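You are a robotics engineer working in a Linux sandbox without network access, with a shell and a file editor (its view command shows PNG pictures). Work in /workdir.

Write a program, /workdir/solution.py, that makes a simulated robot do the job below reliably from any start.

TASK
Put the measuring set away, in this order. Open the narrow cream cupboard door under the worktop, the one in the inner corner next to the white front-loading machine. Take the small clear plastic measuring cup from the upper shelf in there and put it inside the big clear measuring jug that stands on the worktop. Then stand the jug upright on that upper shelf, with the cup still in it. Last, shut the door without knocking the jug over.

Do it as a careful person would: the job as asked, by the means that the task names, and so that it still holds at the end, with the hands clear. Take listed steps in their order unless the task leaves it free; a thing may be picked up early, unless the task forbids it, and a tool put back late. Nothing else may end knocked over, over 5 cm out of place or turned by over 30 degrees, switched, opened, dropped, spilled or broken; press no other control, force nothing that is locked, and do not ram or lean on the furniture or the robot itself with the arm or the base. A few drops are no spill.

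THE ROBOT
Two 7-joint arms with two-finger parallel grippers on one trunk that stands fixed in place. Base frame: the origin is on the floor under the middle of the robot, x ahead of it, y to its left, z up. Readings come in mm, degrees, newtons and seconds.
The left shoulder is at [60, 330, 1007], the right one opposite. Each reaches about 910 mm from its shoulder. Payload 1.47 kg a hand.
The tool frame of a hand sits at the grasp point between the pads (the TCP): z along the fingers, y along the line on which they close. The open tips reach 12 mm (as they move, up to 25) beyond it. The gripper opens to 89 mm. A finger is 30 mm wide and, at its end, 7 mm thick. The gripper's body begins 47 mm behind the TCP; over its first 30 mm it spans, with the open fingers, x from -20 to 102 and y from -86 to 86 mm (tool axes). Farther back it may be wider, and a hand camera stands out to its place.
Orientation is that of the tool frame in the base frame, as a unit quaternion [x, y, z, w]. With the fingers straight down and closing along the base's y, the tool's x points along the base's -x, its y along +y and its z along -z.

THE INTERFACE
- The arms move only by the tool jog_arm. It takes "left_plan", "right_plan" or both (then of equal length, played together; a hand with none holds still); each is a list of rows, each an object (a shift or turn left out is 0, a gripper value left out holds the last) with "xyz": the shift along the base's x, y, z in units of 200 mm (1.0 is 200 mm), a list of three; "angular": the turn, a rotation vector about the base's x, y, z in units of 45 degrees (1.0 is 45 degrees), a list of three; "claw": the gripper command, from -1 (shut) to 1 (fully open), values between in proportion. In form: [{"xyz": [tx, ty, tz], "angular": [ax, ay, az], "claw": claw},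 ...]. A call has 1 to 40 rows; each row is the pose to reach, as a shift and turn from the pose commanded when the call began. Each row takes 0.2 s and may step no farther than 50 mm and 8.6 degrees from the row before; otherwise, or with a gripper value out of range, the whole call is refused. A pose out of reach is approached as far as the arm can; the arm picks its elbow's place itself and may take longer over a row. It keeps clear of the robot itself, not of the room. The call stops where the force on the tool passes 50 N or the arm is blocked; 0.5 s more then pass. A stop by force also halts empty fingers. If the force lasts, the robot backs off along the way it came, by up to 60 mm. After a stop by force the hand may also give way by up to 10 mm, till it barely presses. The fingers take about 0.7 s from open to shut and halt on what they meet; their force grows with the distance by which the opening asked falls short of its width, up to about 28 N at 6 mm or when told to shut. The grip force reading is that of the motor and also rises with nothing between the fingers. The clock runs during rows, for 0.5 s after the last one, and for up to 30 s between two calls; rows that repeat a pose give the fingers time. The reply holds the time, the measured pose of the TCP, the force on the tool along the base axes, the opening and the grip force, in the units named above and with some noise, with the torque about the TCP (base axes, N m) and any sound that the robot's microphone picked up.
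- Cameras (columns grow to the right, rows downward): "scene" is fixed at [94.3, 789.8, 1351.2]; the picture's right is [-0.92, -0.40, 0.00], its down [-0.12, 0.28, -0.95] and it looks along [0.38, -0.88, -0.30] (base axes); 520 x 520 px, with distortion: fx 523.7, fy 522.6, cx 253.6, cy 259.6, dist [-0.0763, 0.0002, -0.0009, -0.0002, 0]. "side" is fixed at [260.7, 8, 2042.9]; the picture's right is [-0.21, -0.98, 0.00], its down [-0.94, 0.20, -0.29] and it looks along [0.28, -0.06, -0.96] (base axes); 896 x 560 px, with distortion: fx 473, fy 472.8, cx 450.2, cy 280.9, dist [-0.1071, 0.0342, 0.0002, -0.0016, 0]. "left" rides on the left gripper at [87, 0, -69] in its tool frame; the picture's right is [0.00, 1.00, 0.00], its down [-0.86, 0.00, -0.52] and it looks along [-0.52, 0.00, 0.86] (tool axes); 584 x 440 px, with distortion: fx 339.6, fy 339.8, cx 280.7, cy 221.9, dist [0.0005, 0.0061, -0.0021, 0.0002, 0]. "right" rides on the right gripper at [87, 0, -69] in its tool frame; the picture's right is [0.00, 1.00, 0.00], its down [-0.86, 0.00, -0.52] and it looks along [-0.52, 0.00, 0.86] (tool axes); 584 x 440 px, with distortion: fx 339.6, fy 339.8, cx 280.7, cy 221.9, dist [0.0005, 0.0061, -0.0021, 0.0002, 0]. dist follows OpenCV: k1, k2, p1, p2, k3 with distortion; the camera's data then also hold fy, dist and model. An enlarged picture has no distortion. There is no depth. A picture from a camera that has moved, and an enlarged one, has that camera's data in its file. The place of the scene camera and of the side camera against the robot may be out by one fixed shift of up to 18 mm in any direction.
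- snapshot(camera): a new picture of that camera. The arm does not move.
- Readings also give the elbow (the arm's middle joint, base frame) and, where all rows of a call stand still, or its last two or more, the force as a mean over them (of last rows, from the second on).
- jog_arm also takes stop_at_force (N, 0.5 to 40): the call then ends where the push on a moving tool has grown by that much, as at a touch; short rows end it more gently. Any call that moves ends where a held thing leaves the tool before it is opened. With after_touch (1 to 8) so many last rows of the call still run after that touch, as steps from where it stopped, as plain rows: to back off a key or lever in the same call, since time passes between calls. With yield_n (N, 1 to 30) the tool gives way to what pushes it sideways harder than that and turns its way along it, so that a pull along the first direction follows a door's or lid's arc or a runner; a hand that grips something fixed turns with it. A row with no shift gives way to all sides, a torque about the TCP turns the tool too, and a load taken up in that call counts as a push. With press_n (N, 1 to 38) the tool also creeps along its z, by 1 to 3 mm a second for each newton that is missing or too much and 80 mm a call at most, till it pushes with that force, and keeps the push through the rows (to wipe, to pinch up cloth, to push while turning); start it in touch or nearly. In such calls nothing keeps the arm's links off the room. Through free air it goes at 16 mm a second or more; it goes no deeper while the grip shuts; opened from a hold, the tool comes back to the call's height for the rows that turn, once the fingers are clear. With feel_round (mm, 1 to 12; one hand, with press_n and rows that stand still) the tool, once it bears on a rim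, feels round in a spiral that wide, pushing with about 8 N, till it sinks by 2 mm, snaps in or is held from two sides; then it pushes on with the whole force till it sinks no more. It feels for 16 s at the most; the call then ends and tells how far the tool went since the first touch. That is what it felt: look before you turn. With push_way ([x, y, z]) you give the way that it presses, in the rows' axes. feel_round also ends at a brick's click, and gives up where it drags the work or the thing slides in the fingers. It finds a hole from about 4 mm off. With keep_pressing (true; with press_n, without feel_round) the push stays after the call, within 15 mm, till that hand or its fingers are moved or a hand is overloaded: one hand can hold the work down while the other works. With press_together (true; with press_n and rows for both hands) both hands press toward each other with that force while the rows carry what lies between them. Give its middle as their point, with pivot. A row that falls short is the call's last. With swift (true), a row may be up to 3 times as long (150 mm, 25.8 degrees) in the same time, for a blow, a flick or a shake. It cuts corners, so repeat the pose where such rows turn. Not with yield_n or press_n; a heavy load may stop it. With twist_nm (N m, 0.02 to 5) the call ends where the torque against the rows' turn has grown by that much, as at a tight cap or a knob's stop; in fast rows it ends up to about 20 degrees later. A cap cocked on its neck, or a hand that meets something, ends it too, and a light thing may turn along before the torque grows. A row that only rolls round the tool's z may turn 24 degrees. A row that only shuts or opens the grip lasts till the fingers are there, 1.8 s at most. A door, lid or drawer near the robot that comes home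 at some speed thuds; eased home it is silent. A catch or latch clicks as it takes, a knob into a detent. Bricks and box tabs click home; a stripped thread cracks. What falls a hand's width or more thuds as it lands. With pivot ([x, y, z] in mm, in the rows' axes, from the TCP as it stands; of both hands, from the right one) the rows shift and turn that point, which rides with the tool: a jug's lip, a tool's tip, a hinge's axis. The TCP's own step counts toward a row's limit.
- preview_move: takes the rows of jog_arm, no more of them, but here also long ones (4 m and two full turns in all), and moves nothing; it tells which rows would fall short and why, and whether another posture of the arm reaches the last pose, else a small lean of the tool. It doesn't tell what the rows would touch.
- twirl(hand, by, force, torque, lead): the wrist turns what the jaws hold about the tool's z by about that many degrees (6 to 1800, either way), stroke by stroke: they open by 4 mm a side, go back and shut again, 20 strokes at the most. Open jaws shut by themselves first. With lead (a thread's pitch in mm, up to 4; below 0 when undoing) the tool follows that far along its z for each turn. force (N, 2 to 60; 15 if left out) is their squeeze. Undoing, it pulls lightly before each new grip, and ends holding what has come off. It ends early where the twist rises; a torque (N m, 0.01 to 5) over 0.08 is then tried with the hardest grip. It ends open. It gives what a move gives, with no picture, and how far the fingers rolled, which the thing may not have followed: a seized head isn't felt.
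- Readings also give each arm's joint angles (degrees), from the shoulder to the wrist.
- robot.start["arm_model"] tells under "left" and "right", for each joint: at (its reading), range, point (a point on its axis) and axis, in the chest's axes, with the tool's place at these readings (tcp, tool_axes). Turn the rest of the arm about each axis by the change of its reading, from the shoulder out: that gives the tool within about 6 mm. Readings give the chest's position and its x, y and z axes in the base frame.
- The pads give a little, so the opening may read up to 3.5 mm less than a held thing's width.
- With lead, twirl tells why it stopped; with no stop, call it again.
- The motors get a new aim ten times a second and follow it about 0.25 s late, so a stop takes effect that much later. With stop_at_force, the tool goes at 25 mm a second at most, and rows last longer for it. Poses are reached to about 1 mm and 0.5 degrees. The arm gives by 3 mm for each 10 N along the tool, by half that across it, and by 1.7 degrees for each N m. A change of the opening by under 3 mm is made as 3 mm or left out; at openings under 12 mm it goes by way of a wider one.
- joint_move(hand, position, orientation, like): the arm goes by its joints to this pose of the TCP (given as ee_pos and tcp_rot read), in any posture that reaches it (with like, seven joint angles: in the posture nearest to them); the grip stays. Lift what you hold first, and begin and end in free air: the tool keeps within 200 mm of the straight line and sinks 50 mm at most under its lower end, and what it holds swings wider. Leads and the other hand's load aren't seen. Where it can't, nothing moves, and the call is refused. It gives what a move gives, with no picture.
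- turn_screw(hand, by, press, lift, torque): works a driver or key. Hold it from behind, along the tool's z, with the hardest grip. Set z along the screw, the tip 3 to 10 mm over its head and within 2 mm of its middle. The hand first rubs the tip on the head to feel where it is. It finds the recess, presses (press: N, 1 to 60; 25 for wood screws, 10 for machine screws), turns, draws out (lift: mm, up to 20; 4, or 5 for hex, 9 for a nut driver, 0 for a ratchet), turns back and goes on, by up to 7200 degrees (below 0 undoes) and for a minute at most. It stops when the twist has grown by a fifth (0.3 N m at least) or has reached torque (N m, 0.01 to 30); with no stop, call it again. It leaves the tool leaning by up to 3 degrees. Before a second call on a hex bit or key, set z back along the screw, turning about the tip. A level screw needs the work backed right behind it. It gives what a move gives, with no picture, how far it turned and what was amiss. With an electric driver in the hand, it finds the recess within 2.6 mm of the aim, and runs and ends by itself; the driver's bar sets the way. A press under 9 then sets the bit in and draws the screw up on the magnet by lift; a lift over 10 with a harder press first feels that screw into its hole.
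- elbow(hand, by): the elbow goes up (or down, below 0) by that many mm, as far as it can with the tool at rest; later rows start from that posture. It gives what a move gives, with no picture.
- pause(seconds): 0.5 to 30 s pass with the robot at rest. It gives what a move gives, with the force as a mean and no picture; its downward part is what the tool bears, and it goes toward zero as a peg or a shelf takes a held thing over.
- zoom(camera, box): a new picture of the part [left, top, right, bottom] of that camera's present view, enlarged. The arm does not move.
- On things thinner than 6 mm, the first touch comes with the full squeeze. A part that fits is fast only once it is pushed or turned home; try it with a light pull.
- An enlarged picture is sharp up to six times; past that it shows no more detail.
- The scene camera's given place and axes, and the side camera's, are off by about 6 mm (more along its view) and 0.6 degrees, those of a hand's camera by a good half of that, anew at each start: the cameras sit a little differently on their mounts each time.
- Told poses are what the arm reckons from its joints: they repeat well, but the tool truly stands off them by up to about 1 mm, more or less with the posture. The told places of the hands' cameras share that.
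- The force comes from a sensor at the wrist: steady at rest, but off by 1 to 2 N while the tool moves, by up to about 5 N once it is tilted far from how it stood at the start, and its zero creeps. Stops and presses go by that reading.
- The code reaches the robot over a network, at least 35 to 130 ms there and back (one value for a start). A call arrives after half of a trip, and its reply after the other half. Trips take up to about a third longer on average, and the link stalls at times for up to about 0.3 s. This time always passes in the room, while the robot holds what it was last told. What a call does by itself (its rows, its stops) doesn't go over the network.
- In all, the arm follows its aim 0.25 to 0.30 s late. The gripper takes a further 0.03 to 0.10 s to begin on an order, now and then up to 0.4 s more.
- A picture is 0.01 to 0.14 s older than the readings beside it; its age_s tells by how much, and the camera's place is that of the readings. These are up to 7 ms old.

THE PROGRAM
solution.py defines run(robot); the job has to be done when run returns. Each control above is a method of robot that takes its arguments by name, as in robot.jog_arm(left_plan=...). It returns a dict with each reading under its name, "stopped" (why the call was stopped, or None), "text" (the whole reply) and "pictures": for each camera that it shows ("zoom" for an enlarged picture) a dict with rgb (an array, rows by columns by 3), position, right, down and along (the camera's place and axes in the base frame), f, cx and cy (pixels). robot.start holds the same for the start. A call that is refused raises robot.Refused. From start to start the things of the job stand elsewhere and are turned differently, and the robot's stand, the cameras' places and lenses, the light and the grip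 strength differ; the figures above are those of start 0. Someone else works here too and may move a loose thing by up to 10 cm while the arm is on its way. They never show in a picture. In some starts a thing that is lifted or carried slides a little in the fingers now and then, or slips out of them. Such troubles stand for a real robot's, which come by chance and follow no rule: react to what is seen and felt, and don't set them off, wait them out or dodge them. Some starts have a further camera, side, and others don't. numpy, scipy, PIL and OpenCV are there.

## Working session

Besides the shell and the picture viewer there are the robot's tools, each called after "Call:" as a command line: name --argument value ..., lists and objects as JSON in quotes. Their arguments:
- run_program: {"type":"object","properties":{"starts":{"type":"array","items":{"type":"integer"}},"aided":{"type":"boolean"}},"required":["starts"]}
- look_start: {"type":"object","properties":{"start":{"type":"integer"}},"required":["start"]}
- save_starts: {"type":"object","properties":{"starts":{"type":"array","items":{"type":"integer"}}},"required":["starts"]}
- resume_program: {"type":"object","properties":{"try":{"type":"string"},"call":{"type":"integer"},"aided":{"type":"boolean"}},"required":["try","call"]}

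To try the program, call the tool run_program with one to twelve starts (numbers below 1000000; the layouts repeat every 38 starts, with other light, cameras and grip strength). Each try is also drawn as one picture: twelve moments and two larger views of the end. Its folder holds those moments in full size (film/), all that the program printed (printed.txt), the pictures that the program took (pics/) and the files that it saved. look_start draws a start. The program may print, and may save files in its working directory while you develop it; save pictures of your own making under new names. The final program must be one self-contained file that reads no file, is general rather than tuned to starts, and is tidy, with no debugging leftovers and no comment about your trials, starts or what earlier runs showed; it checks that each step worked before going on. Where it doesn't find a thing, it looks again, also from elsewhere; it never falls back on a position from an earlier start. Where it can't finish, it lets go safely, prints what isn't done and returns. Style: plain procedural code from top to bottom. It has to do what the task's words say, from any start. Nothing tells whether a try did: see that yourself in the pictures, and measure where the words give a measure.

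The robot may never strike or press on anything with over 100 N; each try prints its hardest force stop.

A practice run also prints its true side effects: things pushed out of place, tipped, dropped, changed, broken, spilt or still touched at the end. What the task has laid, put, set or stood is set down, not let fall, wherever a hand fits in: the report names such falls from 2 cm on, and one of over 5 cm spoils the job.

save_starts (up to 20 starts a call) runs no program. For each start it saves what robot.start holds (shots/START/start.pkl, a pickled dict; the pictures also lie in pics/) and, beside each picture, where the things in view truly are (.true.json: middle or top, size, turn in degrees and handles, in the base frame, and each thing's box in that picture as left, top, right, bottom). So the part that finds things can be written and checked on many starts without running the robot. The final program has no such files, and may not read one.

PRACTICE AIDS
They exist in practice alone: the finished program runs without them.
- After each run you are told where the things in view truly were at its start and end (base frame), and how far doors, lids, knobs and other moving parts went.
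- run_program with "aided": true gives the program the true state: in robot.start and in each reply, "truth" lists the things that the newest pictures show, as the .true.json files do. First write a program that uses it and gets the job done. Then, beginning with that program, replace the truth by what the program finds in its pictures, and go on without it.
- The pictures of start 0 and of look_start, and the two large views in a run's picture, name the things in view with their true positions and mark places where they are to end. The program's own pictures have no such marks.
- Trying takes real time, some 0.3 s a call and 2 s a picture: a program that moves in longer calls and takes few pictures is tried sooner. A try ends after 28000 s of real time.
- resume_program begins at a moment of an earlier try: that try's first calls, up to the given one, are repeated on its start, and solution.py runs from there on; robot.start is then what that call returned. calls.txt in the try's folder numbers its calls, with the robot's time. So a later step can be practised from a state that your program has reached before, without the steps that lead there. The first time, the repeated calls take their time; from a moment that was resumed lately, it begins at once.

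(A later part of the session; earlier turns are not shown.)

```bash
cd /workdir/dev; cat src/40_see.py src/45_find.py src/48_things.py
```

```text
# ---------------------------------------------------------------- pictures

def as_view(job, side, picture):
    """A hand's picture without distortion, with its lens matrix and the camera's pose in the room."""
    lens = np.array([[picture["f"], 0, picture["cx"]], [0, picture.get("fy", picture["f"]), picture["cy"]], [0, 0, 1]])
    rgb = np.ascontiguousarray(picture["rgb"])
    if picture.get("dist") is not None:
        maps = cv2.initUndistortRectifyMap(lens, np.array(picture["dist"]), None, lens, rgb.shape[1::-1], cv2.CV_32FC1)
        rgb = cv2.remap(rgb, *maps, cv2.INTER_CUBIC, borderMode=cv2.BORDER_REPLICATE)
    pose = tool_pose(job, side) @ job["cameras"][side]
    axes = Rotation.from_matrix(np.transpose([picture[k] for k in ("right", "down", "along")]))
    pose[:3, :3] = job["base"][:3, :3] @ axes.as_matrix()
    return {"rgb": rgb, "lens": lens, "pose": pose, "unhidden": np.ones(rgb.shape[:2], np.uint8)}


def project(view, points):
    """Pixels of points of the room; those behind the camera land far outside."""
    seen = (np.asarray(points, float) - view["pose"][:3, 3]) @ view["pose"][:3, :3] @ view["lens"].T
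    return np.where(seen[..., 2:] > 5, seen[..., :2] / np.maximum(seen[..., 2:], 5), -1e4)


def hand_view(job, side, picture):
    """The view of a hand's camera, in which the fingers are marked as hiding things."""
    view, tool, gap = as_view(job, side, picture), tool_pose(job, side), gap_of(job, side)
    for sign in (1, -1):
        for sections in zip(FINGER_SECTIONS, FINGER_SECTIONS[1:]):
            corners = [(x, sign * (gap / 2 + y), tip_reach(gap) - back)
                       for back, *ys in sections for y in ys for x in (-15, 15)]
            pixels = project(view, apply(tool, np.array(corners))).astype(np.int32)
            cv2.fillConvexPoly(view["unhidden"], cv2.convexHull(pixels), 0)
    view["unhidden"] = cv2.erode(view["unhidden"], np.ones((9, 9)))
    return view


def snapshot(job, side):
    return hand_view(job, side, job["robot"].snapshot(camera=side)["pictures"][side])


def zoom_on(job, side, view, centre, radius):
    """An enlarged picture of a ball of the room in the hand's present view; None if it can't be enlarged."""
    middle, size = project(view, centre), np.array(view["rgb"].shape[1::-1])
    part = radius * view["lens"][0, 0] / ((centre - view["pose"][:3, 3]) @ view["pose"][:3, 2]) / size[1]
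    if (middle < 0).any() or (middle > size).any() or part > 0.33:
        return None
    half = size * max(part, 1 / 12)
    middle = np.clip(middle, half, size - half)
    box = np.concatenate([middle - half, middle + half]).round().astype(int).tolist()
    return hand_view(job, side, job["robot"].zoom(camera=side, box=box)["pictures"]["zoom"])


def look_task(job, dice, target, distances, yaws, pitches, rolls=(-180, 180)):
    """Point the hand's camera at the target; the middles of the ranges are liked best."""
    distance, yaw, pitch, roll, aside, over = spread(dice, distances, yaws, pitches, rolls, (-8, 8), (0, 8))
    camera = (shift(*target) @ aim(yaw, pitch, roll + 90) @ shift(z=-distance) @ spin("y", aside) @ spin("x", -over))
    return make_task(camera @ np.linalg.inv(CAMERA), WIDE_OPEN, liking=-20 * ((dice[:, :3] - 0.5) ** 2).sum(1))


def sample(image, pixels):
    """The image's values at these pixels, zero outside of it."""
    flat = np.reshape(pixels, (-1, 2)).astype(np.float32)
    padded = np.resize(flat, (len(flat) // 1000 + 1, 1000, 2))
    values = cv2.remap(image, padded, None, cv2.INTER_LINEAR).reshape(-1, *image.shape[2:])
    return values[:len(flat)].reshape(*np.shape(pixels)[:-1], *image.shape[2:])


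# ---------------------------------------------------------------- fitting shapes to pictures

def edges_of(lines):
    """Short edges along the inner ones of lines that lie side by side on a surface, where it bends or ends.

    Each has its two ends and the normals of the two faces that meet in it; a repeated line is a border.
    """
    lines = np.array(np.broadcast_arrays(*lines), float)
    a, b = lines[1:-1, :-1], lines[1:-1, 1:]
    faces = np.array([np.cross(b - a, beside[:, :-1] - a) for beside in (lines[:-2], lines[2:])])
    faces /= np.linalg.norm(faces, axis=-1, keepdims=True) + 1e-9
    return np.stack([a, b, *faces], 2)[np.linalg.norm(faces.sum(0), axis=-1) > 0.05].astype(np.float32)


def dotted(corners, step):
    corners = np.array(corners, float)
    return np.vstack([np.linspace(a, b, 1 + int(np.linalg.norm(b - a) / step), endpoint=False)
                      for a, b in zip(corners, corners[1:])] + [corners[-1]])


def tube_edges(rings):
    """The edges of a surface through the rings, closed at the first one."""
    return np.vstack([edges_of([rings[0].mean(0), *rings, rings[-1]]),
                      edges_of([rings[:, -2], *rings.swapaxes(0, 1)])])


def shape_of(name, close_by=False):
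    """The edges of the cup or the jug; from close by, the jug also shows its floor and both faces of its wall."""
    around = np.linspace(0, 360, 33)
    radii, heights = dotted(PROFILES[name], 20 if name == "jug" else 12).T[:, :, None]
    if name == "cup":
        return tube_edges((spin("z", around) @ shift(radii, 0, heights))[..., :3, 3])
    radii = radii + JUG_SPOUT * (heights / JUG_HEIGHT) ** 6 * np.exp(-((around - 180) / 18) ** 2)
    outer, inner = ((spin("z", around) @ shift(radii + more, 0, heights))[..., :3, 3] for more in (close_by, -3.5))
    x, z, wide, thick = dotted(HANDLE[::-1], 16).T[:, :, None]
    oval = np.linspace(0, 2 * np.pi, 11)
    sections = shift(x, 0, z) @ spin("y", heading_of([np.gradient(z, axis=0), np.gradient(x, axis=0)]))
    edges = [tube_edges(outer), tube_edges((sections @ shift(thick * np.cos(oval), wide * np.sin(oval)))[..., :3, 3])]
    if close_by:
        floor = (spin("z", around) @ shift(47.5, 0, JUG_FLOOR - 1))[:, :3, 3]
        edges += [edges_of([inner[:, -2], *inner.swapaxes(0, 1)]), edges_of([floor.mean(0), floor, floor])]
    return np.vstack(edges)


def edge_maps(view, tint):
    """At several blurs, for each pixel: the slope of the tint, the lie of any edge, and whether it is unhidden."""
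    logs = np.log(cv2.GaussianBlur(view["rgb"].astype(np.float32), (0, 0), 1.1) + 10)
    channels = logs @ np.array([tint, GREYER, (0.2, 0.3, 0.2)], np.float32).T
    slopes = cv2.Sobel(channels, -1, 1, 0) + 1j * cv2.Sobel(channels, -1, 0, 1)
    slopes /= 2.5 * np.median(np.abs(slopes), (0, 1)) + 1e-3
    rising, lie = slopes[..., 0], (slopes[..., 1:] ** 2).sum(-1)
    rising, lie = (part / (1 + cv2.dilate(np.abs(part), np.ones((5, 5)))) for part in (rising, lie))
    maps = np.dstack([rising.real, rising.imag, lie.real, lie.imag, view["unhidden"]]) * view["unhidden"][..., None]
    return [cv2.GaussianBlur(maps.astype(np.float32), (0, 0), blur) for blur in BLURS]


def agreement(view, maps, edges, poses):
    """For each pose of a shape, how many pixels of its outline agree with the picture, are in sight, and there are."""
    in_camera = (np.linalg.inv(view["pose"]) @ poses).astype(np.float32)
    eyes = np.linalg.inv(in_camera)[:, :3, 3]
    solid = sum(np.sign(eyes @ edges[:, face].T - (edges[:, 0] * edges[:, face]).sum(1)) for face in (2, 3))
    which, edge = np.nonzero(solid)
    to_pixels = view["lens"].astype(np.float32) @ in_camera[:, :3]
    ends = [((to_pixels[:, :, :3] @ edges[:, end].T)[which, :, edge] + to_pixels[which, :, 3]).T for end in (0, 1)]
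    ahead = np.minimum(ends[0][2], ends[1][2]) > 40
    a, b = (np.where(ahead, (x + 1j * y) / np.maximum(depth, 40), -9) for x, y, depth in ends)
    length, middle = np.abs(b - a) + 1e-6, (a + b) / 2
    inward = -1j * (b - a) / length * np.sign(solid[which, edge])
    seen = sample(maps, np.transpose([middle.real, middle.imag]).clip(-9, 9999)).T * length
    agreed = ((seen[0] - 1j * seen[1]) * inward + (seen[2] - 1j * seen[3]) * inward ** 2).real
    return np.array([np.bincount(which, part, len(poses)) for part in (agreed, seen[4], length)])


def varied_best(dice, merit, count, radius):
    """The best of the dice; one counts for less with every better one near it."""
    order = np.argsort(-merit)[:800]
    crowd = np.tril(spatial.distance.cdist(dice[order], dice[order]) < radius).sum(1)
    return order[np.argsort(-merit[order] * crowd ** -0.3, kind="stable")[:count]]


def best_fit(job, views, tint, edges, poses_of, ranges):
    """Search the ranges, their middles most, for the numbers whose pose lays a shape best on the pictures.

    Gives that pose, how well its outline agrees with the pictures, and what share of it is in sight.
    """
    random, maps = job["random"], [edge_maps(view, tint) for view in views]
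    dice = 0.5 + random.uniform(-0.5, 0.5, (8000, 1, len(ranges))) * random.uniform(0, 5, (8000, 1, 1)).clip(0, 1)
    for level, blur in enumerate(BLURS):
        for _ in range(8):
            poses = poses_of(*spread(dice.reshape(-1, len(ranges)), *ranges))[:, 0]
            agreed, in_sight, whole = sum(agreement(view, its[level], edges, poses) for view, its in zip(views, maps))
            likely = 1 + 0.15 * np.exp(-35 * ((dice - 0.5) ** 2).sum(2))
            merit = likely * (agreed / (in_sight + 30) ** 0.25 / (whole + 30) ** 0.25).reshape(likely.shape)
            best = dice[np.arange(len(dice)), merit.argmax(1)]
            best = best[varied_best(best, merit.max(1), 96 >> level, blur / 50)]
            best[-1] = 0.5
            size = len(best), 8 << level
            steps = random.normal(size=(*size, len(ranges))) * blur * 10 ** random.uniform(-3.2, -1.4, (*size, 1))
            steps += random.uniform(-0.6, 0.6, steps.shape) * (random.random(steps.shape) < 0.06)
            steps += (random.choice(best, size) - best[:, None]) * random.uniform(-2, 0.6, (*size, 1)).clip(0)
            steps[:, 0] = 0
            dice = 1 - np.abs(1 - np.abs(best[:, None] + steps))
    best = np.argmax(merit)
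    return poses[best], agreed[best] / (in_sight[best] + 30), in_sight[best] / whole[best]


# ---------------------------------------------------------------- finding things

def calibrate_camera(job, side):
    """Find how a hand's camera sits on its mount, by where it sees the open fingers."""
    outline = dotted(FINGER_OUTLINE, 2) + [0, gap_of(job, side) / 2, 0]
    edges = np.vstack([edges_of([line.mean(0), line, line]) for line in (outline, outline * [1, -1, 1])])
    view, tool = as_view(job, side, job["start"]["pictures"][side]), tool_pose(job, side)
    seen, quality, _ = best_fit(job, [view], DARKER, edges, lambda *off: tool @ shift(*off), [(-16, 16)] * 3)
    if quality > 0.5:
        job["cameras"][side] = np.linalg.inv(seen) @ view["pose"]


def fit_room(job, views):
    """Find the room frame by the two edges of the worktop that meet in the inner corner; tells whether both show."""
    line = dotted([(0, -800, 0), (0, 0, 0), (-600, 0, 0)], 20) + [*WORKTOP_CORNER, 0]
    edges = edges_of([line + [inward, inward, z] for inward, z in
                      ((50, WORKTOP), (0, WORKTOP), (0, WORKTOP_UNDERSIDE), (50, WORKTOP_UNDERSIDE))])
    room, quality, _ = best_fit(job, views, YELLOWER, edges, lambda x, y, turn: shift(x, y) @ spin("z", turn),
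                                [(300, 1300), (-800, 800), (-120, 60)])
    marks = apply(room, np.array([(0, -150, 0), (-150, 0, 0)]) + [*WORKTOP_CORNER, WORKTOP])
    found = quality > 0.8 and sum(sample(view["unhidden"], project(view, marks)) for view in views).all()
    if found:
        set_room(job, room)
    return found


def find_room(job):
    """Find the corner with the hands' cameras; if need be, from higher up and turned to either side."""
    for side in SIDES:
        calibrate_camera(job, side)
    if fit_room(job, [hand_view(job, side, job["start"]["pictures"][side]) for side in SIDES]):
        return True
    for turn in (20, -40, 60):
        for side in SIDES:
            glide(job, side, shift(z=15) @ tool_pose(job, side) @ spin("z", turn))
        if fit_room(job, [snapshot(job, side) for side in SIDES]):
            return True
    return False


def refine_room(job, side):
    """Correct the room frame, across the line of sight, by the dark gap beside the shut door seen from close by."""
    line = dotted([(0, -DOOR_WIDTH - 1.5, DOOR_TOP - 30), (0, -DOOR_WIDTH - 1.5, DOOR_TOP - 160)], 8)
    edges, view = edges_of([line + [0, aside, 0] for aside in (1.2, 1.2, -1.2, -1.2)]), snapshot(job, side)
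    x, y = spin("z", heading_of(line[0] - view["pose"][:3, 3]))[:2, 1]
    off, quality, _ = best_fit(job, [view], DARKER, edges, lambda by: shift(by * x, by * y), [(-16, 16)])
    if quality > 0.5:
        set_room(job, job["room"] @ off)


def find_plant(job, view):
    """Note where the pot plant stands, by the green of its leaves."""
    red, green, blue = cv2.blur(view["rgb"], (3, 3)).astype(float).transpose(2, 0, 1)
    leaves = ((green > red) & (green > 1.35 * blue + 5)).astype(np.float32) * view["unhidden"]
    places = shift(*np.mgrid[0:640:5, -900:300:5], WORKTOP + 165)[..., :3, 3]
    cover = cv2.GaussianBlur(sample(leaves, project(view, places)), (0, 0), 10)
    if cover.max() > 0.2:
        job["things"]["plant"] = shift(*places.reshape(-1, 3)[cover.argmax(), :2], WORKTOP)


def in_cupboard(pose):
    return pose[2, 3] < WORKTOP_UNDERSIDE


def fit_standing(job, view, name, guess, leeway):
    """The cup or the jug, upright on the guess's level and within leeway (x, y) of it; and whether it clearly shows."""
    tint, enough = (GREYER, 0.4) if name == "jug" else (UNTINTED, 0.26) if in_cupboard(guess) else (YELLOWER, 0.48)
    ranges = [(-most, most) for most in leeway] + [(-190, 190)] * (name == "jug")
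    pose, quality, share = best_fit(job, [view], tint, shape_of(name),
                                    lambda x, y, turn=0: shift(x, y) @ guess @ spin("z", turn), ranges)
    return pose, quality * min(share / 0.7, 1) ** 0.5 > enough


def locate(job, side, name, guess=None, leeway=(125, 125)):
    """Look from here for the cup or the jug, near a guess or else near its last place; tells whether it was found."""
    view = snapshot(job, side)
    pose, found = fit_standing(job, view, name, job["things"][name] if guess is None else guess, leeway)
    height = POSTS[name][0][2]
    closer = zoom_on(job, side, view, pose[:3, 3] + [0, 0, height / 2], 0.9 * height)
    if closer:
        pose, found = fit_standing(job, closer, name, pose, (50, 50))
    if found:
        job["things"][name] = pose
    job["sure"][name] = found
    return found


def search(job, name, level, scatter):
    """Look over the whole worktop or shelf for a thing, from a place picked with some scatter."""
    middle, leeway, distances, yaws, pitches, rolls = LOOKOUTS[level]
    off = job["random"].uniform(-scatter, scatter, 4)
    side, _ = reach(job, look_task, (*(middle + off[:2] * leeway / 2), level + 50), distances,
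                    yaws + 12 * off[2:3], pitches + 10 * off[3:], rolls)
    if side is None:
        return
    if level == WORKTOP and not scatter:
        find_plant(job, snapshot(job, side))
    locate(job, side, name, shift(*middle, level), leeway)


def know(job, name):
    """Make sure of where the cup or the jug stands, searching first on the level where it was last."""
    low = in_cupboard(job["things"][name]) if name in job["things"] else name == "cup"
    likely, other = (SHELF, WORKTOP) if low else (WORKTOP, SHELF)
    for level, scatter in ((likely, 0), (likely, 0.6), (likely, 1), (other, 0), (likely, 1), (other, 1), (likely, 1)):
        if not job["sure"][name] and (level == WORKTOP or job["door"] > AJAR):
            search(job, name, level, scatter)
    return job["sure"][name]


def survey(job):
    """Find the room and the jug; until the jug is found, keep off the worktop."""
    job["unseen"] = [((-30, -800, WORKTOP), (600, 150, WORKTOP + 235))]
    found = find_room(job) and know(job, "jug")
    job["unseen"] = []
    return found


def cup_on_fingers(job, side):
    """Whether the cup hangs on the spread fingers, which their opening doesn't tell."""
    pads, from_pads = tool_pose(job, side) @ shift(z=10), shift(z=-10) @ np.linalg.inv(job["held"][1])
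    _, quality, _ = best_fit(job, [snapshot(job, side)], YELLOWER, shape_of("cup"), lambda x, z, sag, skew:
                             pads @ shift(x, 0, z) @ spin("y", sag) @ spin("x", skew) @ from_pads,
                             [(-8, 8), (-12, 12), (-15, 15), (-4, 4)])
    if quality < 0.62:
        lose_hold(job, side)
    return job["held"] is not None


def slippage(grasp, other):
    """How far the jug's foot or mouth lies apart between two grasps."""
    ends = apply(np.linalg.inv([grasp, other]), np.array([[0, 0, 0], [0, 0, JUG_HEIGHT]]))
    return np.linalg.norm(ends[0] - ends[1], axis=1).max()


def fit_grasp(job, views, before):
    """The grasp on the handle that lays the jug best on views in the tool frame, and how well it does."""
    pads = shift(z=10)
    (out, _, up), pitch = (before @ pads)[:3, 3], heading_of(-before[[0, 2], 2])
    pose, quality, _ = best_fit(
        job, views, GREYER, shape_of("jug", close_by=True), lambda x, y, z, sag, twist, skew: pads @ np.linalg.inv(
            shift((out + x).clip(70, 108), y, (up + z).clip(20, 140)) @ aim(180 + twist, pitch + sag, skew)),
        [(-25, 25), (-2.5, 2.5), (-95, 95), (-60, 60), (-5, 5), (-4, 4)])
    return np.linalg.inv(pose), quality


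def view_from_tool(job, side):
    view = snapshot(job, side)
    return {**view, "pose": np.linalg.inv(tool_pose(job, side)) @ view["pose"]}


def measure_grasp(job, side):
    """If the jug hangs by its handle, see how it sits in the fingers now, and note whether that shows clearly.

    Where it seems to have slid, the hand nods for two more views, in which only the background moves.
    """
    if job["held"] is None or job["held"][1][0, 3] < JUG_RIM or gap_of(job, side) < 1.5:
        return
    before, here, views = job["held"][1], tool_pose(job, side), [view_from_tool(job, side)]
    grasp, quality = fit_grasp(job, views, before)
    if slippage(grasp, before) > SLIP:
        for aside, down in ((2, 1), (-1, 2)):
            glide(job, side, here @ spin("x", aside) @ spin("y", down))
            views.append(view_from_tool(job, side))
        glide(job, side, here)
        grasp, quality = fit_grasp(job, views, before)
    if quality > 0.44:
        job["held"] = "jug", grasp
    job["sure"]["jug"] = quality > 0.44 or slippage(grasp, before) < SLIP
```

```bash
cd /workdir/dev; cat src/60_ways.py src/30_move.py
```

```text
# ---------------------------------------------------------------- ways of handling the cup and the jug

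def rim_grasp(around, heading, pitch):
    """The tool in the jug's frame, pinching the wall so many degrees from the handle; heading is 90 or -90."""
    sine, cosine = np.sin(np.radians(pitch)), np.cos(np.radians(pitch))
    depth = np.minimum(47 * sine - 20 * cosine - 3, 20)
    return (spin("z", around) @ shift(JUG_RIM - 3 - 3 * cosine, 0, JUG_HEIGHT - depth) @ spin("y", JUG_TAPER)
            @ aim(heading, pitch))


def handle_grasp(pitch, height, depth):
    """The tool in the jug's frame, gripping the handle from behind, depth mm beyond the TCP."""
    return shift(HANDLE[-1, 0] + 2, 0, height) @ aim(180, pitch) @ shift(z=-depth)


def from_above(poses, height):
    return shift(z=np.linspace(height, 0, 4)) @ poses


def from_behind(poses):
    """Ways down to the poses, begun a little behind them so that the camera sees all of the jug."""
    return shift(*-np.array([50, 25, 0, 0]) * poses[..., :2, 2].transpose(2, 0, 1)) @ from_above(poses, 90)


def from_outside(dice, ways):
    """The ways, each led up to from the mouth of the cupboard."""
    before, aside, rise, turn = spread(dice[:, -4:], (20, 150), (-0.8, 0.8), (0, 0.5), (-35, 35))
    part = np.linspace(1, 0, LEAD_IN, endpoint=False)
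    x, y, z = ways[:, :1, :3, 3].transpose(2, 0, 1)
    out = part * np.maximum(x + before, 10)
    lead = shift(x - out, y + aside * out, z + rise * out) @ spin("z", turn * out / 250) @ shift(-x, -y, -z)
    return np.concatenate([lead @ ways[:, :1], ways], 1)


def jug_task(job, dice, grasp):
    """Come down on the jug's handle."""
    grips = np.tile(job["things"]["jug"] @ grasp, (len(dice), 1, 1, 1))
    return make_task(from_behind(grips), JUG_GAP, 3, busy=("jug",))


def crowding(job, jugs):
    """By how much the jug, on each of its ways, comes nearer to other things than it should."""
    balls, room = np.array(LOADS["jug"]), np.full(jugs.shape[:2], 2 * LEAST)
    centres = np.moveaxis(apply(jugs, balls[:, :3]), -1, 0)
    for name in job["things"].keys() - {"jug"}:
        room = np.minimum(room, (thing_distance(centres, name, job["things"][name]) - balls[:, 3]).min(-1))
    return room[:, 0] - room.min(1)


def restage_task(job, dice, wish, weights):
    """Pinch the jug's rim and take it toward a wished pose; in this weak hold it stays low over the worktop.

    The weights tell how much each mm and each degree count that it stays short of that pose.
    """
    around, heading, pitch, moved, turned, sense, bow = spread(
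        dice, (-60, 60), (-1, 1), (40, 90), (0, 2), (0, 2), (-160, 160), (-1, 1))
    jug, part = job["things"]["jug"], np.linspace(0, 1, 15)
    move, turn = difference(jug, wish)
    turn = ((turn[2] + sense + 180) % 360 - sense - 180) * turned.clip(0, 1)
    path = complex(*move[:2]) * moved.clip(0, 1) * (part + 0.6j * bow ** 3 * np.sin(np.pi * part))
    jugs = shift(np.maximum(path.real, min(NEAREST_EDGE - jug[0, 3], 0)), path.imag) @ jug @ spin("z", part * turn)
    grips = jugs @ rim_grasp(around + np.copysign(50, around), np.copysign(90, heading), pitch)
    ways = np.hstack([from_behind(grips[:, :1]), shift(z=30) @ grips, from_above(grips[:, -1:], 75)[:, ::-1]])
    short = weights @ np.linalg.norm(difference(jugs[:, -1], wish), axis=-1)
    liking = np.ravel(pitch / 4 - np.abs(turn) / 10 - 5 * bow ** 2) - short
    return make_task(ways, JUG_GAP, 3, liking - 20 * crowding(job, jugs), busy=("jug",))


def cover_task(job, dice, grasp, slack):
    """Lower the held jug, mouth down, over the cup, draw the cup to the handy spot in it and lift it off.

    Over a cup that stands against a wall, the rim comes down at a steep slant and so wedges it off the wall.
    """
    cup, goal, walls = job["things"]["cup"][:3, 3], job["handy spot"][:3, 3], WALLS + [JUG_RIM + 2, -JUG_RIM - 2]
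    aside, toward = abs(cup[1] - cup[1].clip(*walls)), (goal - cup) / np.linalg.norm(goal - cup)
    wedging, play = aside > CUP_PLAY, max(CUP_PLAY ** 2 - aside ** 2, 0) ** 0.5
    yaw, last_yaw, high_tilt, low_tilt, short = spread(
        dice, (-30, 50), (-30, 55), (28, 45) if wedging else (-25, 20), (-5, 25), (0, play))
    part = np.concatenate([np.zeros(3), np.linspace(0, 1, 8), np.ones(3)])
    places = cup + part[:, None] * (goal - cup) + np.array([0] * 4 + [40] * 7 + [22] * 3)[:, None] * toward
    height = np.array([90, 48, 26] + [16] * 9 + [52, 92])
    liking = -(np.abs(last_yaw - yaw) + np.abs(low_tilt - 8)) / 10
    if wedging:
        tilt = np.where((16 < height) & (height < 50), high_tilt, low_tilt)
        ahead = JUG_RIM * np.cos(np.radians(tilt))
        liking += 2 * high_tilt - np.abs(yaw)
    else:
        tilt = low_tilt + (high_tilt - low_tilt) * (height - 16) / 76
        ahead = JUG_RIM - (short + (90 - height) ** 2 / 550) * (part == 0)
        liking -= np.abs(high_tilt - 5) / 5 + short ** 2 / 25
    mouths = (shift(*places.T) @ spin("z", yaw + part * (last_yaw - yaw))
              @ shift(ahead, 0, height) @ spin("y", tilt) @ shift(-JUG_RIM))
    hold = spin("y", 180) @ shift(z=-JUG_HEIGHT) @ grasp
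    mouths = from_outside(dice, mouths @ hold) @ np.linalg.inv(hold)
    spare = np.minimum(np.linalg.norm(mouths[..., :2, 3] - mouths[:, LEAD_IN + 1, None, :2, 3], axis=-1) / 6, 20)
    mouths[..., 1, 3] = mouths[..., 1, 3].clip(walls[0] + spare, walls[1] - spare)
    deepest = np.abs(np.arange(mouths.shape[1]) - LEAD_IN - 1.5) < 3
    return make_task(mouths @ hold, HANDLE_WIDTH, LEAD_IN + 3, liking,
                     load_balls("jug", grasp) - [0, 0, 0, 16], busy=("cup", "jug"), slack=slack * deepest)


def cup_side_task(job, dice, cup):
    """Reach into the cupboard and put the fingers round the cup; the last bit goes straight down."""
    yaw, pitch, slope = spread(dice, (-35, 50), (12, 50), (0, 40))
    grips = shift(*cup[:3, 3]) @ shift(z=[68, 68, 68, 54]) @ aim(yaw, pitch) @ shift(z=-3)
    ways = aim(yaw, slope) @ shift(z=[-85, -42, 0, 0]) @ np.linalg.inv(aim(yaw, slope)) @ grips
    return make_task(from_outside(dice, ways), CUP_GAP, LEAD_IN + 3, busy=("cup",))


def inner_grasp(yaw):
    """The tool in the cup's frame, with the finger tips in its mouth."""
    return shift(z=CUP_HEIGHT + 7) @ aim(yaw, 90)


def cup_top_task(job, dice):
    """Dip the shut fingers into the cup."""
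    yaw, = spread(dice, (-200, 200))
    return make_task(from_above(job["things"]["cup"] @ inner_grasp(yaw), 66), 0, 3, busy=("cup",))


def into_jug_task(job, dice):
    """Lower the hand with the cup into the middle of the jug, best spread along its spout; high up it may lean."""
    yaw, toward, lean = spread(dice, (-200, 200), (-200, 200), (0, 20))
    leaning = spin("z", toward) @ spin("y", lean * [1, 0.6, 0.2, 0, 0]) @ spin("z", -toward)
    heights = JUG_FLOOR + np.array([172, 120, 70, 35, 0])
    ways = job["things"]["jug"] @ shift(-2, 0, heights + CUP_HEIGHT) @ leaning @ shift(z=-CUP_HEIGHT) @ inner_grasp(yaw)
    return make_task(ways, SPREAD_GAP, 4, -25 * np.abs(np.cos(np.radians(yaw))) - lean / 3, busy=("jug",))


def closeness(job, name, places):
    """By how much a thing at each of these places would leave too little room for a hand beside the others."""
    lacking = [POSTS[other][0][1] + 130 - np.linalg.norm(places - pose[:2, 3], axis=1)
               for other, pose in job["things"].items() if other != name]
    return np.maximum(lacking, 0).sum(0)


def nesting_place_task(job, dice):
    """Lower the cup into the jug as if that stood elsewhere: near its place, and with a free way to get there."""
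    jug = job["things"]["jug"]
    x, y = spread(dice[:, 3:], (NEAREST_EDGE, 300), (-720, 60))
    moves = shift(*np.linspace(0, 1, 9) * np.array([x - jug[0, 3], y - jug[1, 3]]))
    task = into_jug_task({"things": {"jug": moves[:, -1:] @ jug}}, dice)
    liking = np.minimum(x[:, 0], NEAREST_EDGE + 50) / 2 - np.linalg.norm(moves[:, -1, :3, 3], axis=1) / 8
    return {**task, "liking": liking - closeness(job, "jug", np.hstack([x, y])) / 2 - 20 * crowding(job, moves @ jug)}


def shelf_task(job, dice, grasp):
    """Carry the held jug into the cupboard and lower it on the shelf."""
    x, y, yaw = spread(dice, (135, 260), (-260, -110), (-35, 55))
    jugs = shift(x, y, SHELF) @ spin("z", yaw + 180)
    return make_task(from_outside(dice, from_above(jugs @ grasp, 63)), JUG_GAP, LEAD_IN + 3,
                     np.minimum(x, 180) / 4 - np.abs(y + 185) / 10, load_balls("jug", grasp, 15), busy=("jug", "cup"))


def worktop_task(job, dice, grasp, name):
    """Lower a thing on the worktop, handy for the working arm and clear of other things."""
    x, y, yaw = spread(dice, (NEAREST_EDGE - 12 * (name == "cup"), 260), (-720, 60), (-200, 200))
    stands, places = shift(x, y, WORKTOP) @ spin("z", yaw), np.hstack([x, y])
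    away = np.linalg.norm(places - job["arms"][job["worker"]]["points"][0, :2], axis=1)
    liking = -((away - 490) / 45) ** 4 - np.abs(places - [110, -250]) @ [1 / 8, 1 / 20]
    liking -= closeness(job, name, places) / 2
    return make_task(from_above(stands @ grasp, 75), CUP_GAP, 3, liking, load_balls(name, grasp, 15), busy=(name,))


# ---------------------------------------------------------------- moving

def joints_of(job, side):
    return np.array(job["reading"][side + "_joint angles"], float)


def gap_of(job, side):
    return job["reading"][side + "_finger_gap"]


def tool_pose(job, side):
    pose = shift(*job["reading"][side + "_ee_pos"])
    pose[:3, :3] = Rotation.from_quat(job["reading"][side + "_tcp_rot"]).as_matrix()
    return job["base"] @ pose


def jog(job, side, poses, **stops):
    """One call of jog_arm through the poses; tells whether it ran to its end."""
    moves, turns = difference(job["room"] @ tool_pose(job, side), job["room"] @ poses)
    rows = [{"xyz": (move / 200).tolist(), "angular": (turn / 45).tolist()} for move, turn in zip(moves, turns)]
    job["reading"] = job["robot"].jog_arm(**{side + "_plan": rows}, **stops)
    return job["reading"]["stopped"] is None


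def glide(job, side, poses, speed=30.0, **stops):
    """Move through the poses at up to speed mm a row, easing in and out; tells whether it got to the end."""
    way = [tool_pose(job, side)]
    for pose in np.reshape(poses, (-1, 4, 4)):
        way.extend(between(way[-1], pose, 1.0, 0.2))
    rows, done = [], 0
    while done < len(way) - 1:
        done += int(min(speed, 3 + np.sqrt(20 * done), 2 + np.sqrt(12 * (len(way) - done))))
        rows.append(way[min(done, len(way) - 1)])
    return all(jog(job, side, part, **stops) for part in np.array_split(rows, (len(rows) + 39) // 40))


def retreat(job, side, way, speed=20.0):
    """Go back along a way, from wherever on it the hand is."""
    nearest = np.argmin(np.linalg.norm(difference(tool_pose(job, side), way)[0], axis=1))
    glide(job, side, way[max(nearest - 1, 0)::-1], speed)


def set_gap(job, side, gap):
    job["reading"] = job["robot"].jog_arm(**{side + "_plan": [{"claw": float(2 * gap / WIDE_OPEN - 1)}]})
    return gap_of(job, side)


def set_elbow(job, side, posture):
    """Swing the elbow toward a posture, if there is room; the robot stops 4 mm short of what is asked."""
    arm = job["arms"][side]
    for _ in range(2):
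        now = joints_of(job, side)[None]
        postures, eases = swing(arm, now, posture)
        rise = float(elbow_height(arm, postures[:, -1])[0] - elbow_height(arm, now)[0])
        if (abs(rise) < 2 or np.abs(postures[:, -1] - now).max() < 2
                or free_margins(job, side, postures, eases)[0].min() < LEAST - 4):
            return
        job["reading"] = job["robot"].elbow(hand=side, by=rise + 4 * np.sign(rise))


def settle_elbow(job, side, task, way):
    """Swing the elbow to where the way has the most room; tells whether that is enough."""
    arm, amounts = job["arms"][side], np.linspace(-60, 60, 41)
    joints = np.tile(joints_of(job, side), (len(amounts), 1))
    postures, eases = swing(arm, joints, joints + amounts[:, None] * raising(arm, joints))
    room = np.minimum(free_margins(job, side, postures, eases)[0].min(1),
                      task_margins(job, side, task, np.tile(way, (len(amounts), 1, 1, 1)), postures[:, -1]))
    best = np.argmax(np.minimum(room, AMPLE) - np.abs(amounts) / 10)
    if room[best] > LEAST - 2:
        set_elbow(job, side, postures[best, -1])
    return task_margins(job, side, task, way[None], joints_of(job, side))[0] > LEAST - 3


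def make_room(job, side):
    """Go straight out of a tight spot, the way that gains the most room."""
    directions = job["random"].normal(size=(120, 3))
    lengths = np.linspace(0, 140, 15)
    moves = directions.T[:, :, None] / np.linalg.norm(directions, axis=1)[:, None] * lengths
    ways = shift(*moves) @ tool_pose(job, side)
    postures, eases = follow(job["arms"][side], joints_of(job, side), ways)
    room = margins(job, side, postures, eases, gap_of(job, side), held_balls(job))
    lowest = np.minimum.accumulate(room, axis=1)
    merit = np.where(lowest > room[:, :1] - 1, np.minimum(room, 2 * AMPLE) - lengths / 6, -1e3)
    way, step = np.unravel_index(np.argmax(merit), merit.shape)
    if step and room[0, 0] < 1.5 * AMPLE:
        glide(job, side, ways[way, step], 20)


def drive(job, side, task, route):
    """Go along a planned route, checking on the way that the rest of it still has room and nothing has slid."""
    arm, held = job["arms"][side], job["held"]
    if held is None and abs(gap_of(job, side) - job["travel gap"]) > 4:
        set_gap(job, side, job["travel gap"])
    postures = route["postures"]
    for leg, posture in zip(leg_poses(job, side, postures[:-1], postures[1:]), postures[1:]):
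        if free_margins(job, side, *follow(arm, joints_of(job, side), leg[None]))[0].min() < LEAST - 4:
            return False
        ran = glide(job, side, leg, 38 if held is None else 28)
        measure_grasp(job, side)
        if not (ran and holds_as(job, side, held)):
            return False
        set_elbow(job, side, posture)
    move, turn = difference(tool_pose(job, side), route["way"][0])
    return np.linalg.norm(move) < 8 and np.linalg.norm(turn) < 3 and settle_elbow(job, side, task, route["way"])


def lose_hold(job, side):
    """Note that the held thing has left the hand; it is likely to be below it."""
    (name, grasp), job["held"] = job["held"], None
    x, y, z = (tool_pose(job, side) @ np.linalg.inv(grasp))[:3, 3]
    job["things"][name], job["sure"][name] = shift(x, y, SHELF if z < WORKTOP_UNDERSIDE else WORKTOP), False


def still_held(job, side):
    if job["held"] is not None and gap_of(job, side) < 1.5:
        lose_hold(job, side)
    return job["held"] is not None


def holds_as(job, side, held):
    """Whether what the hand held, if anything, still sits in it as it did."""
    return held is None or still_held(job, side) and slippage(job["held"][1], held[1]) < SLIP


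def reach_with(job, side, task):
    """Bring one hand to the beginning of one of the task's ways; that way, or None."""
    held = job["held"]
    for _ in range(4 if task else 0):
        job["travel gap"] = task["gap"] if held is None else gap_of(job, side)
        make_room(job, side)
        route = plan_route(job, side, task) or plan_route(job, side, task)
        if route is None:
            return None
        job["parked"].discard(side)
        arrived = drive(job, side, task, route)
        if not holds_as(job, side, held):
            return None
        if arrived:
            return route["way"]
    return None


def parking_postures(job, dice, side):
    """Folded postures, turned to various sides, and how well each keeps out of the corner."""
    postures = np.hstack(spread(dice, (-100, 40), (-35, -20), (0, 0), (75, 90), (0, 0), (95, 115), (-130, 130)))
    places = forward(job["arms"][side], postures)[0][:, :2, 3]
    return postures, np.minimum(np.linalg.norm(places - [-100, -300], axis=1), 620) / 5 - np.abs(postures[:, 0]) / 10


def parking_task(job, dice, side):
    postures, liking = parking_postures(job, dice, side)
    return make_task(forward(job["arms"][side], postures)[0][:, None], gap_of(job, side), liking=liking)


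def park(job, side):
    if side not in job["parked"] and reach_with(job, side, options(job, side, parking_task, side)) is not None:
        job["parked"].add(side)


def options_alone(job, side, maker, *details):
    """The options that an arm has once the other one is parked."""
    other = SIDES[side == "left"]
    if other not in job["parked"]:
        postures, liking = parking_postures(job, job["random"].random((200, 7)), other)
        job = {**job, "reading": {**job["reading"], other + "_joint angles": postures[np.argmax(liking)]}}
    return options(job, side, maker, *details)


def reach(job, maker, *details):
    """Bring the hand that suits a task best to its beginning; the hand and the way, or two None."""
    ranked = []
    for side in SIDES:
        task = options_alone(job, side, maker, *details)
        if task:
            ranked.append((merits_of(task).max() - 15 * (side in job["parked"]), side, task))
    for _, side, task in sorted(ranked, key=lambda entry: -entry[0]):
        park(job, SIDES[side == "left"])
        way = reach_with(job, side, task)
        if way is not None:
            return side, way
    return None, None
```

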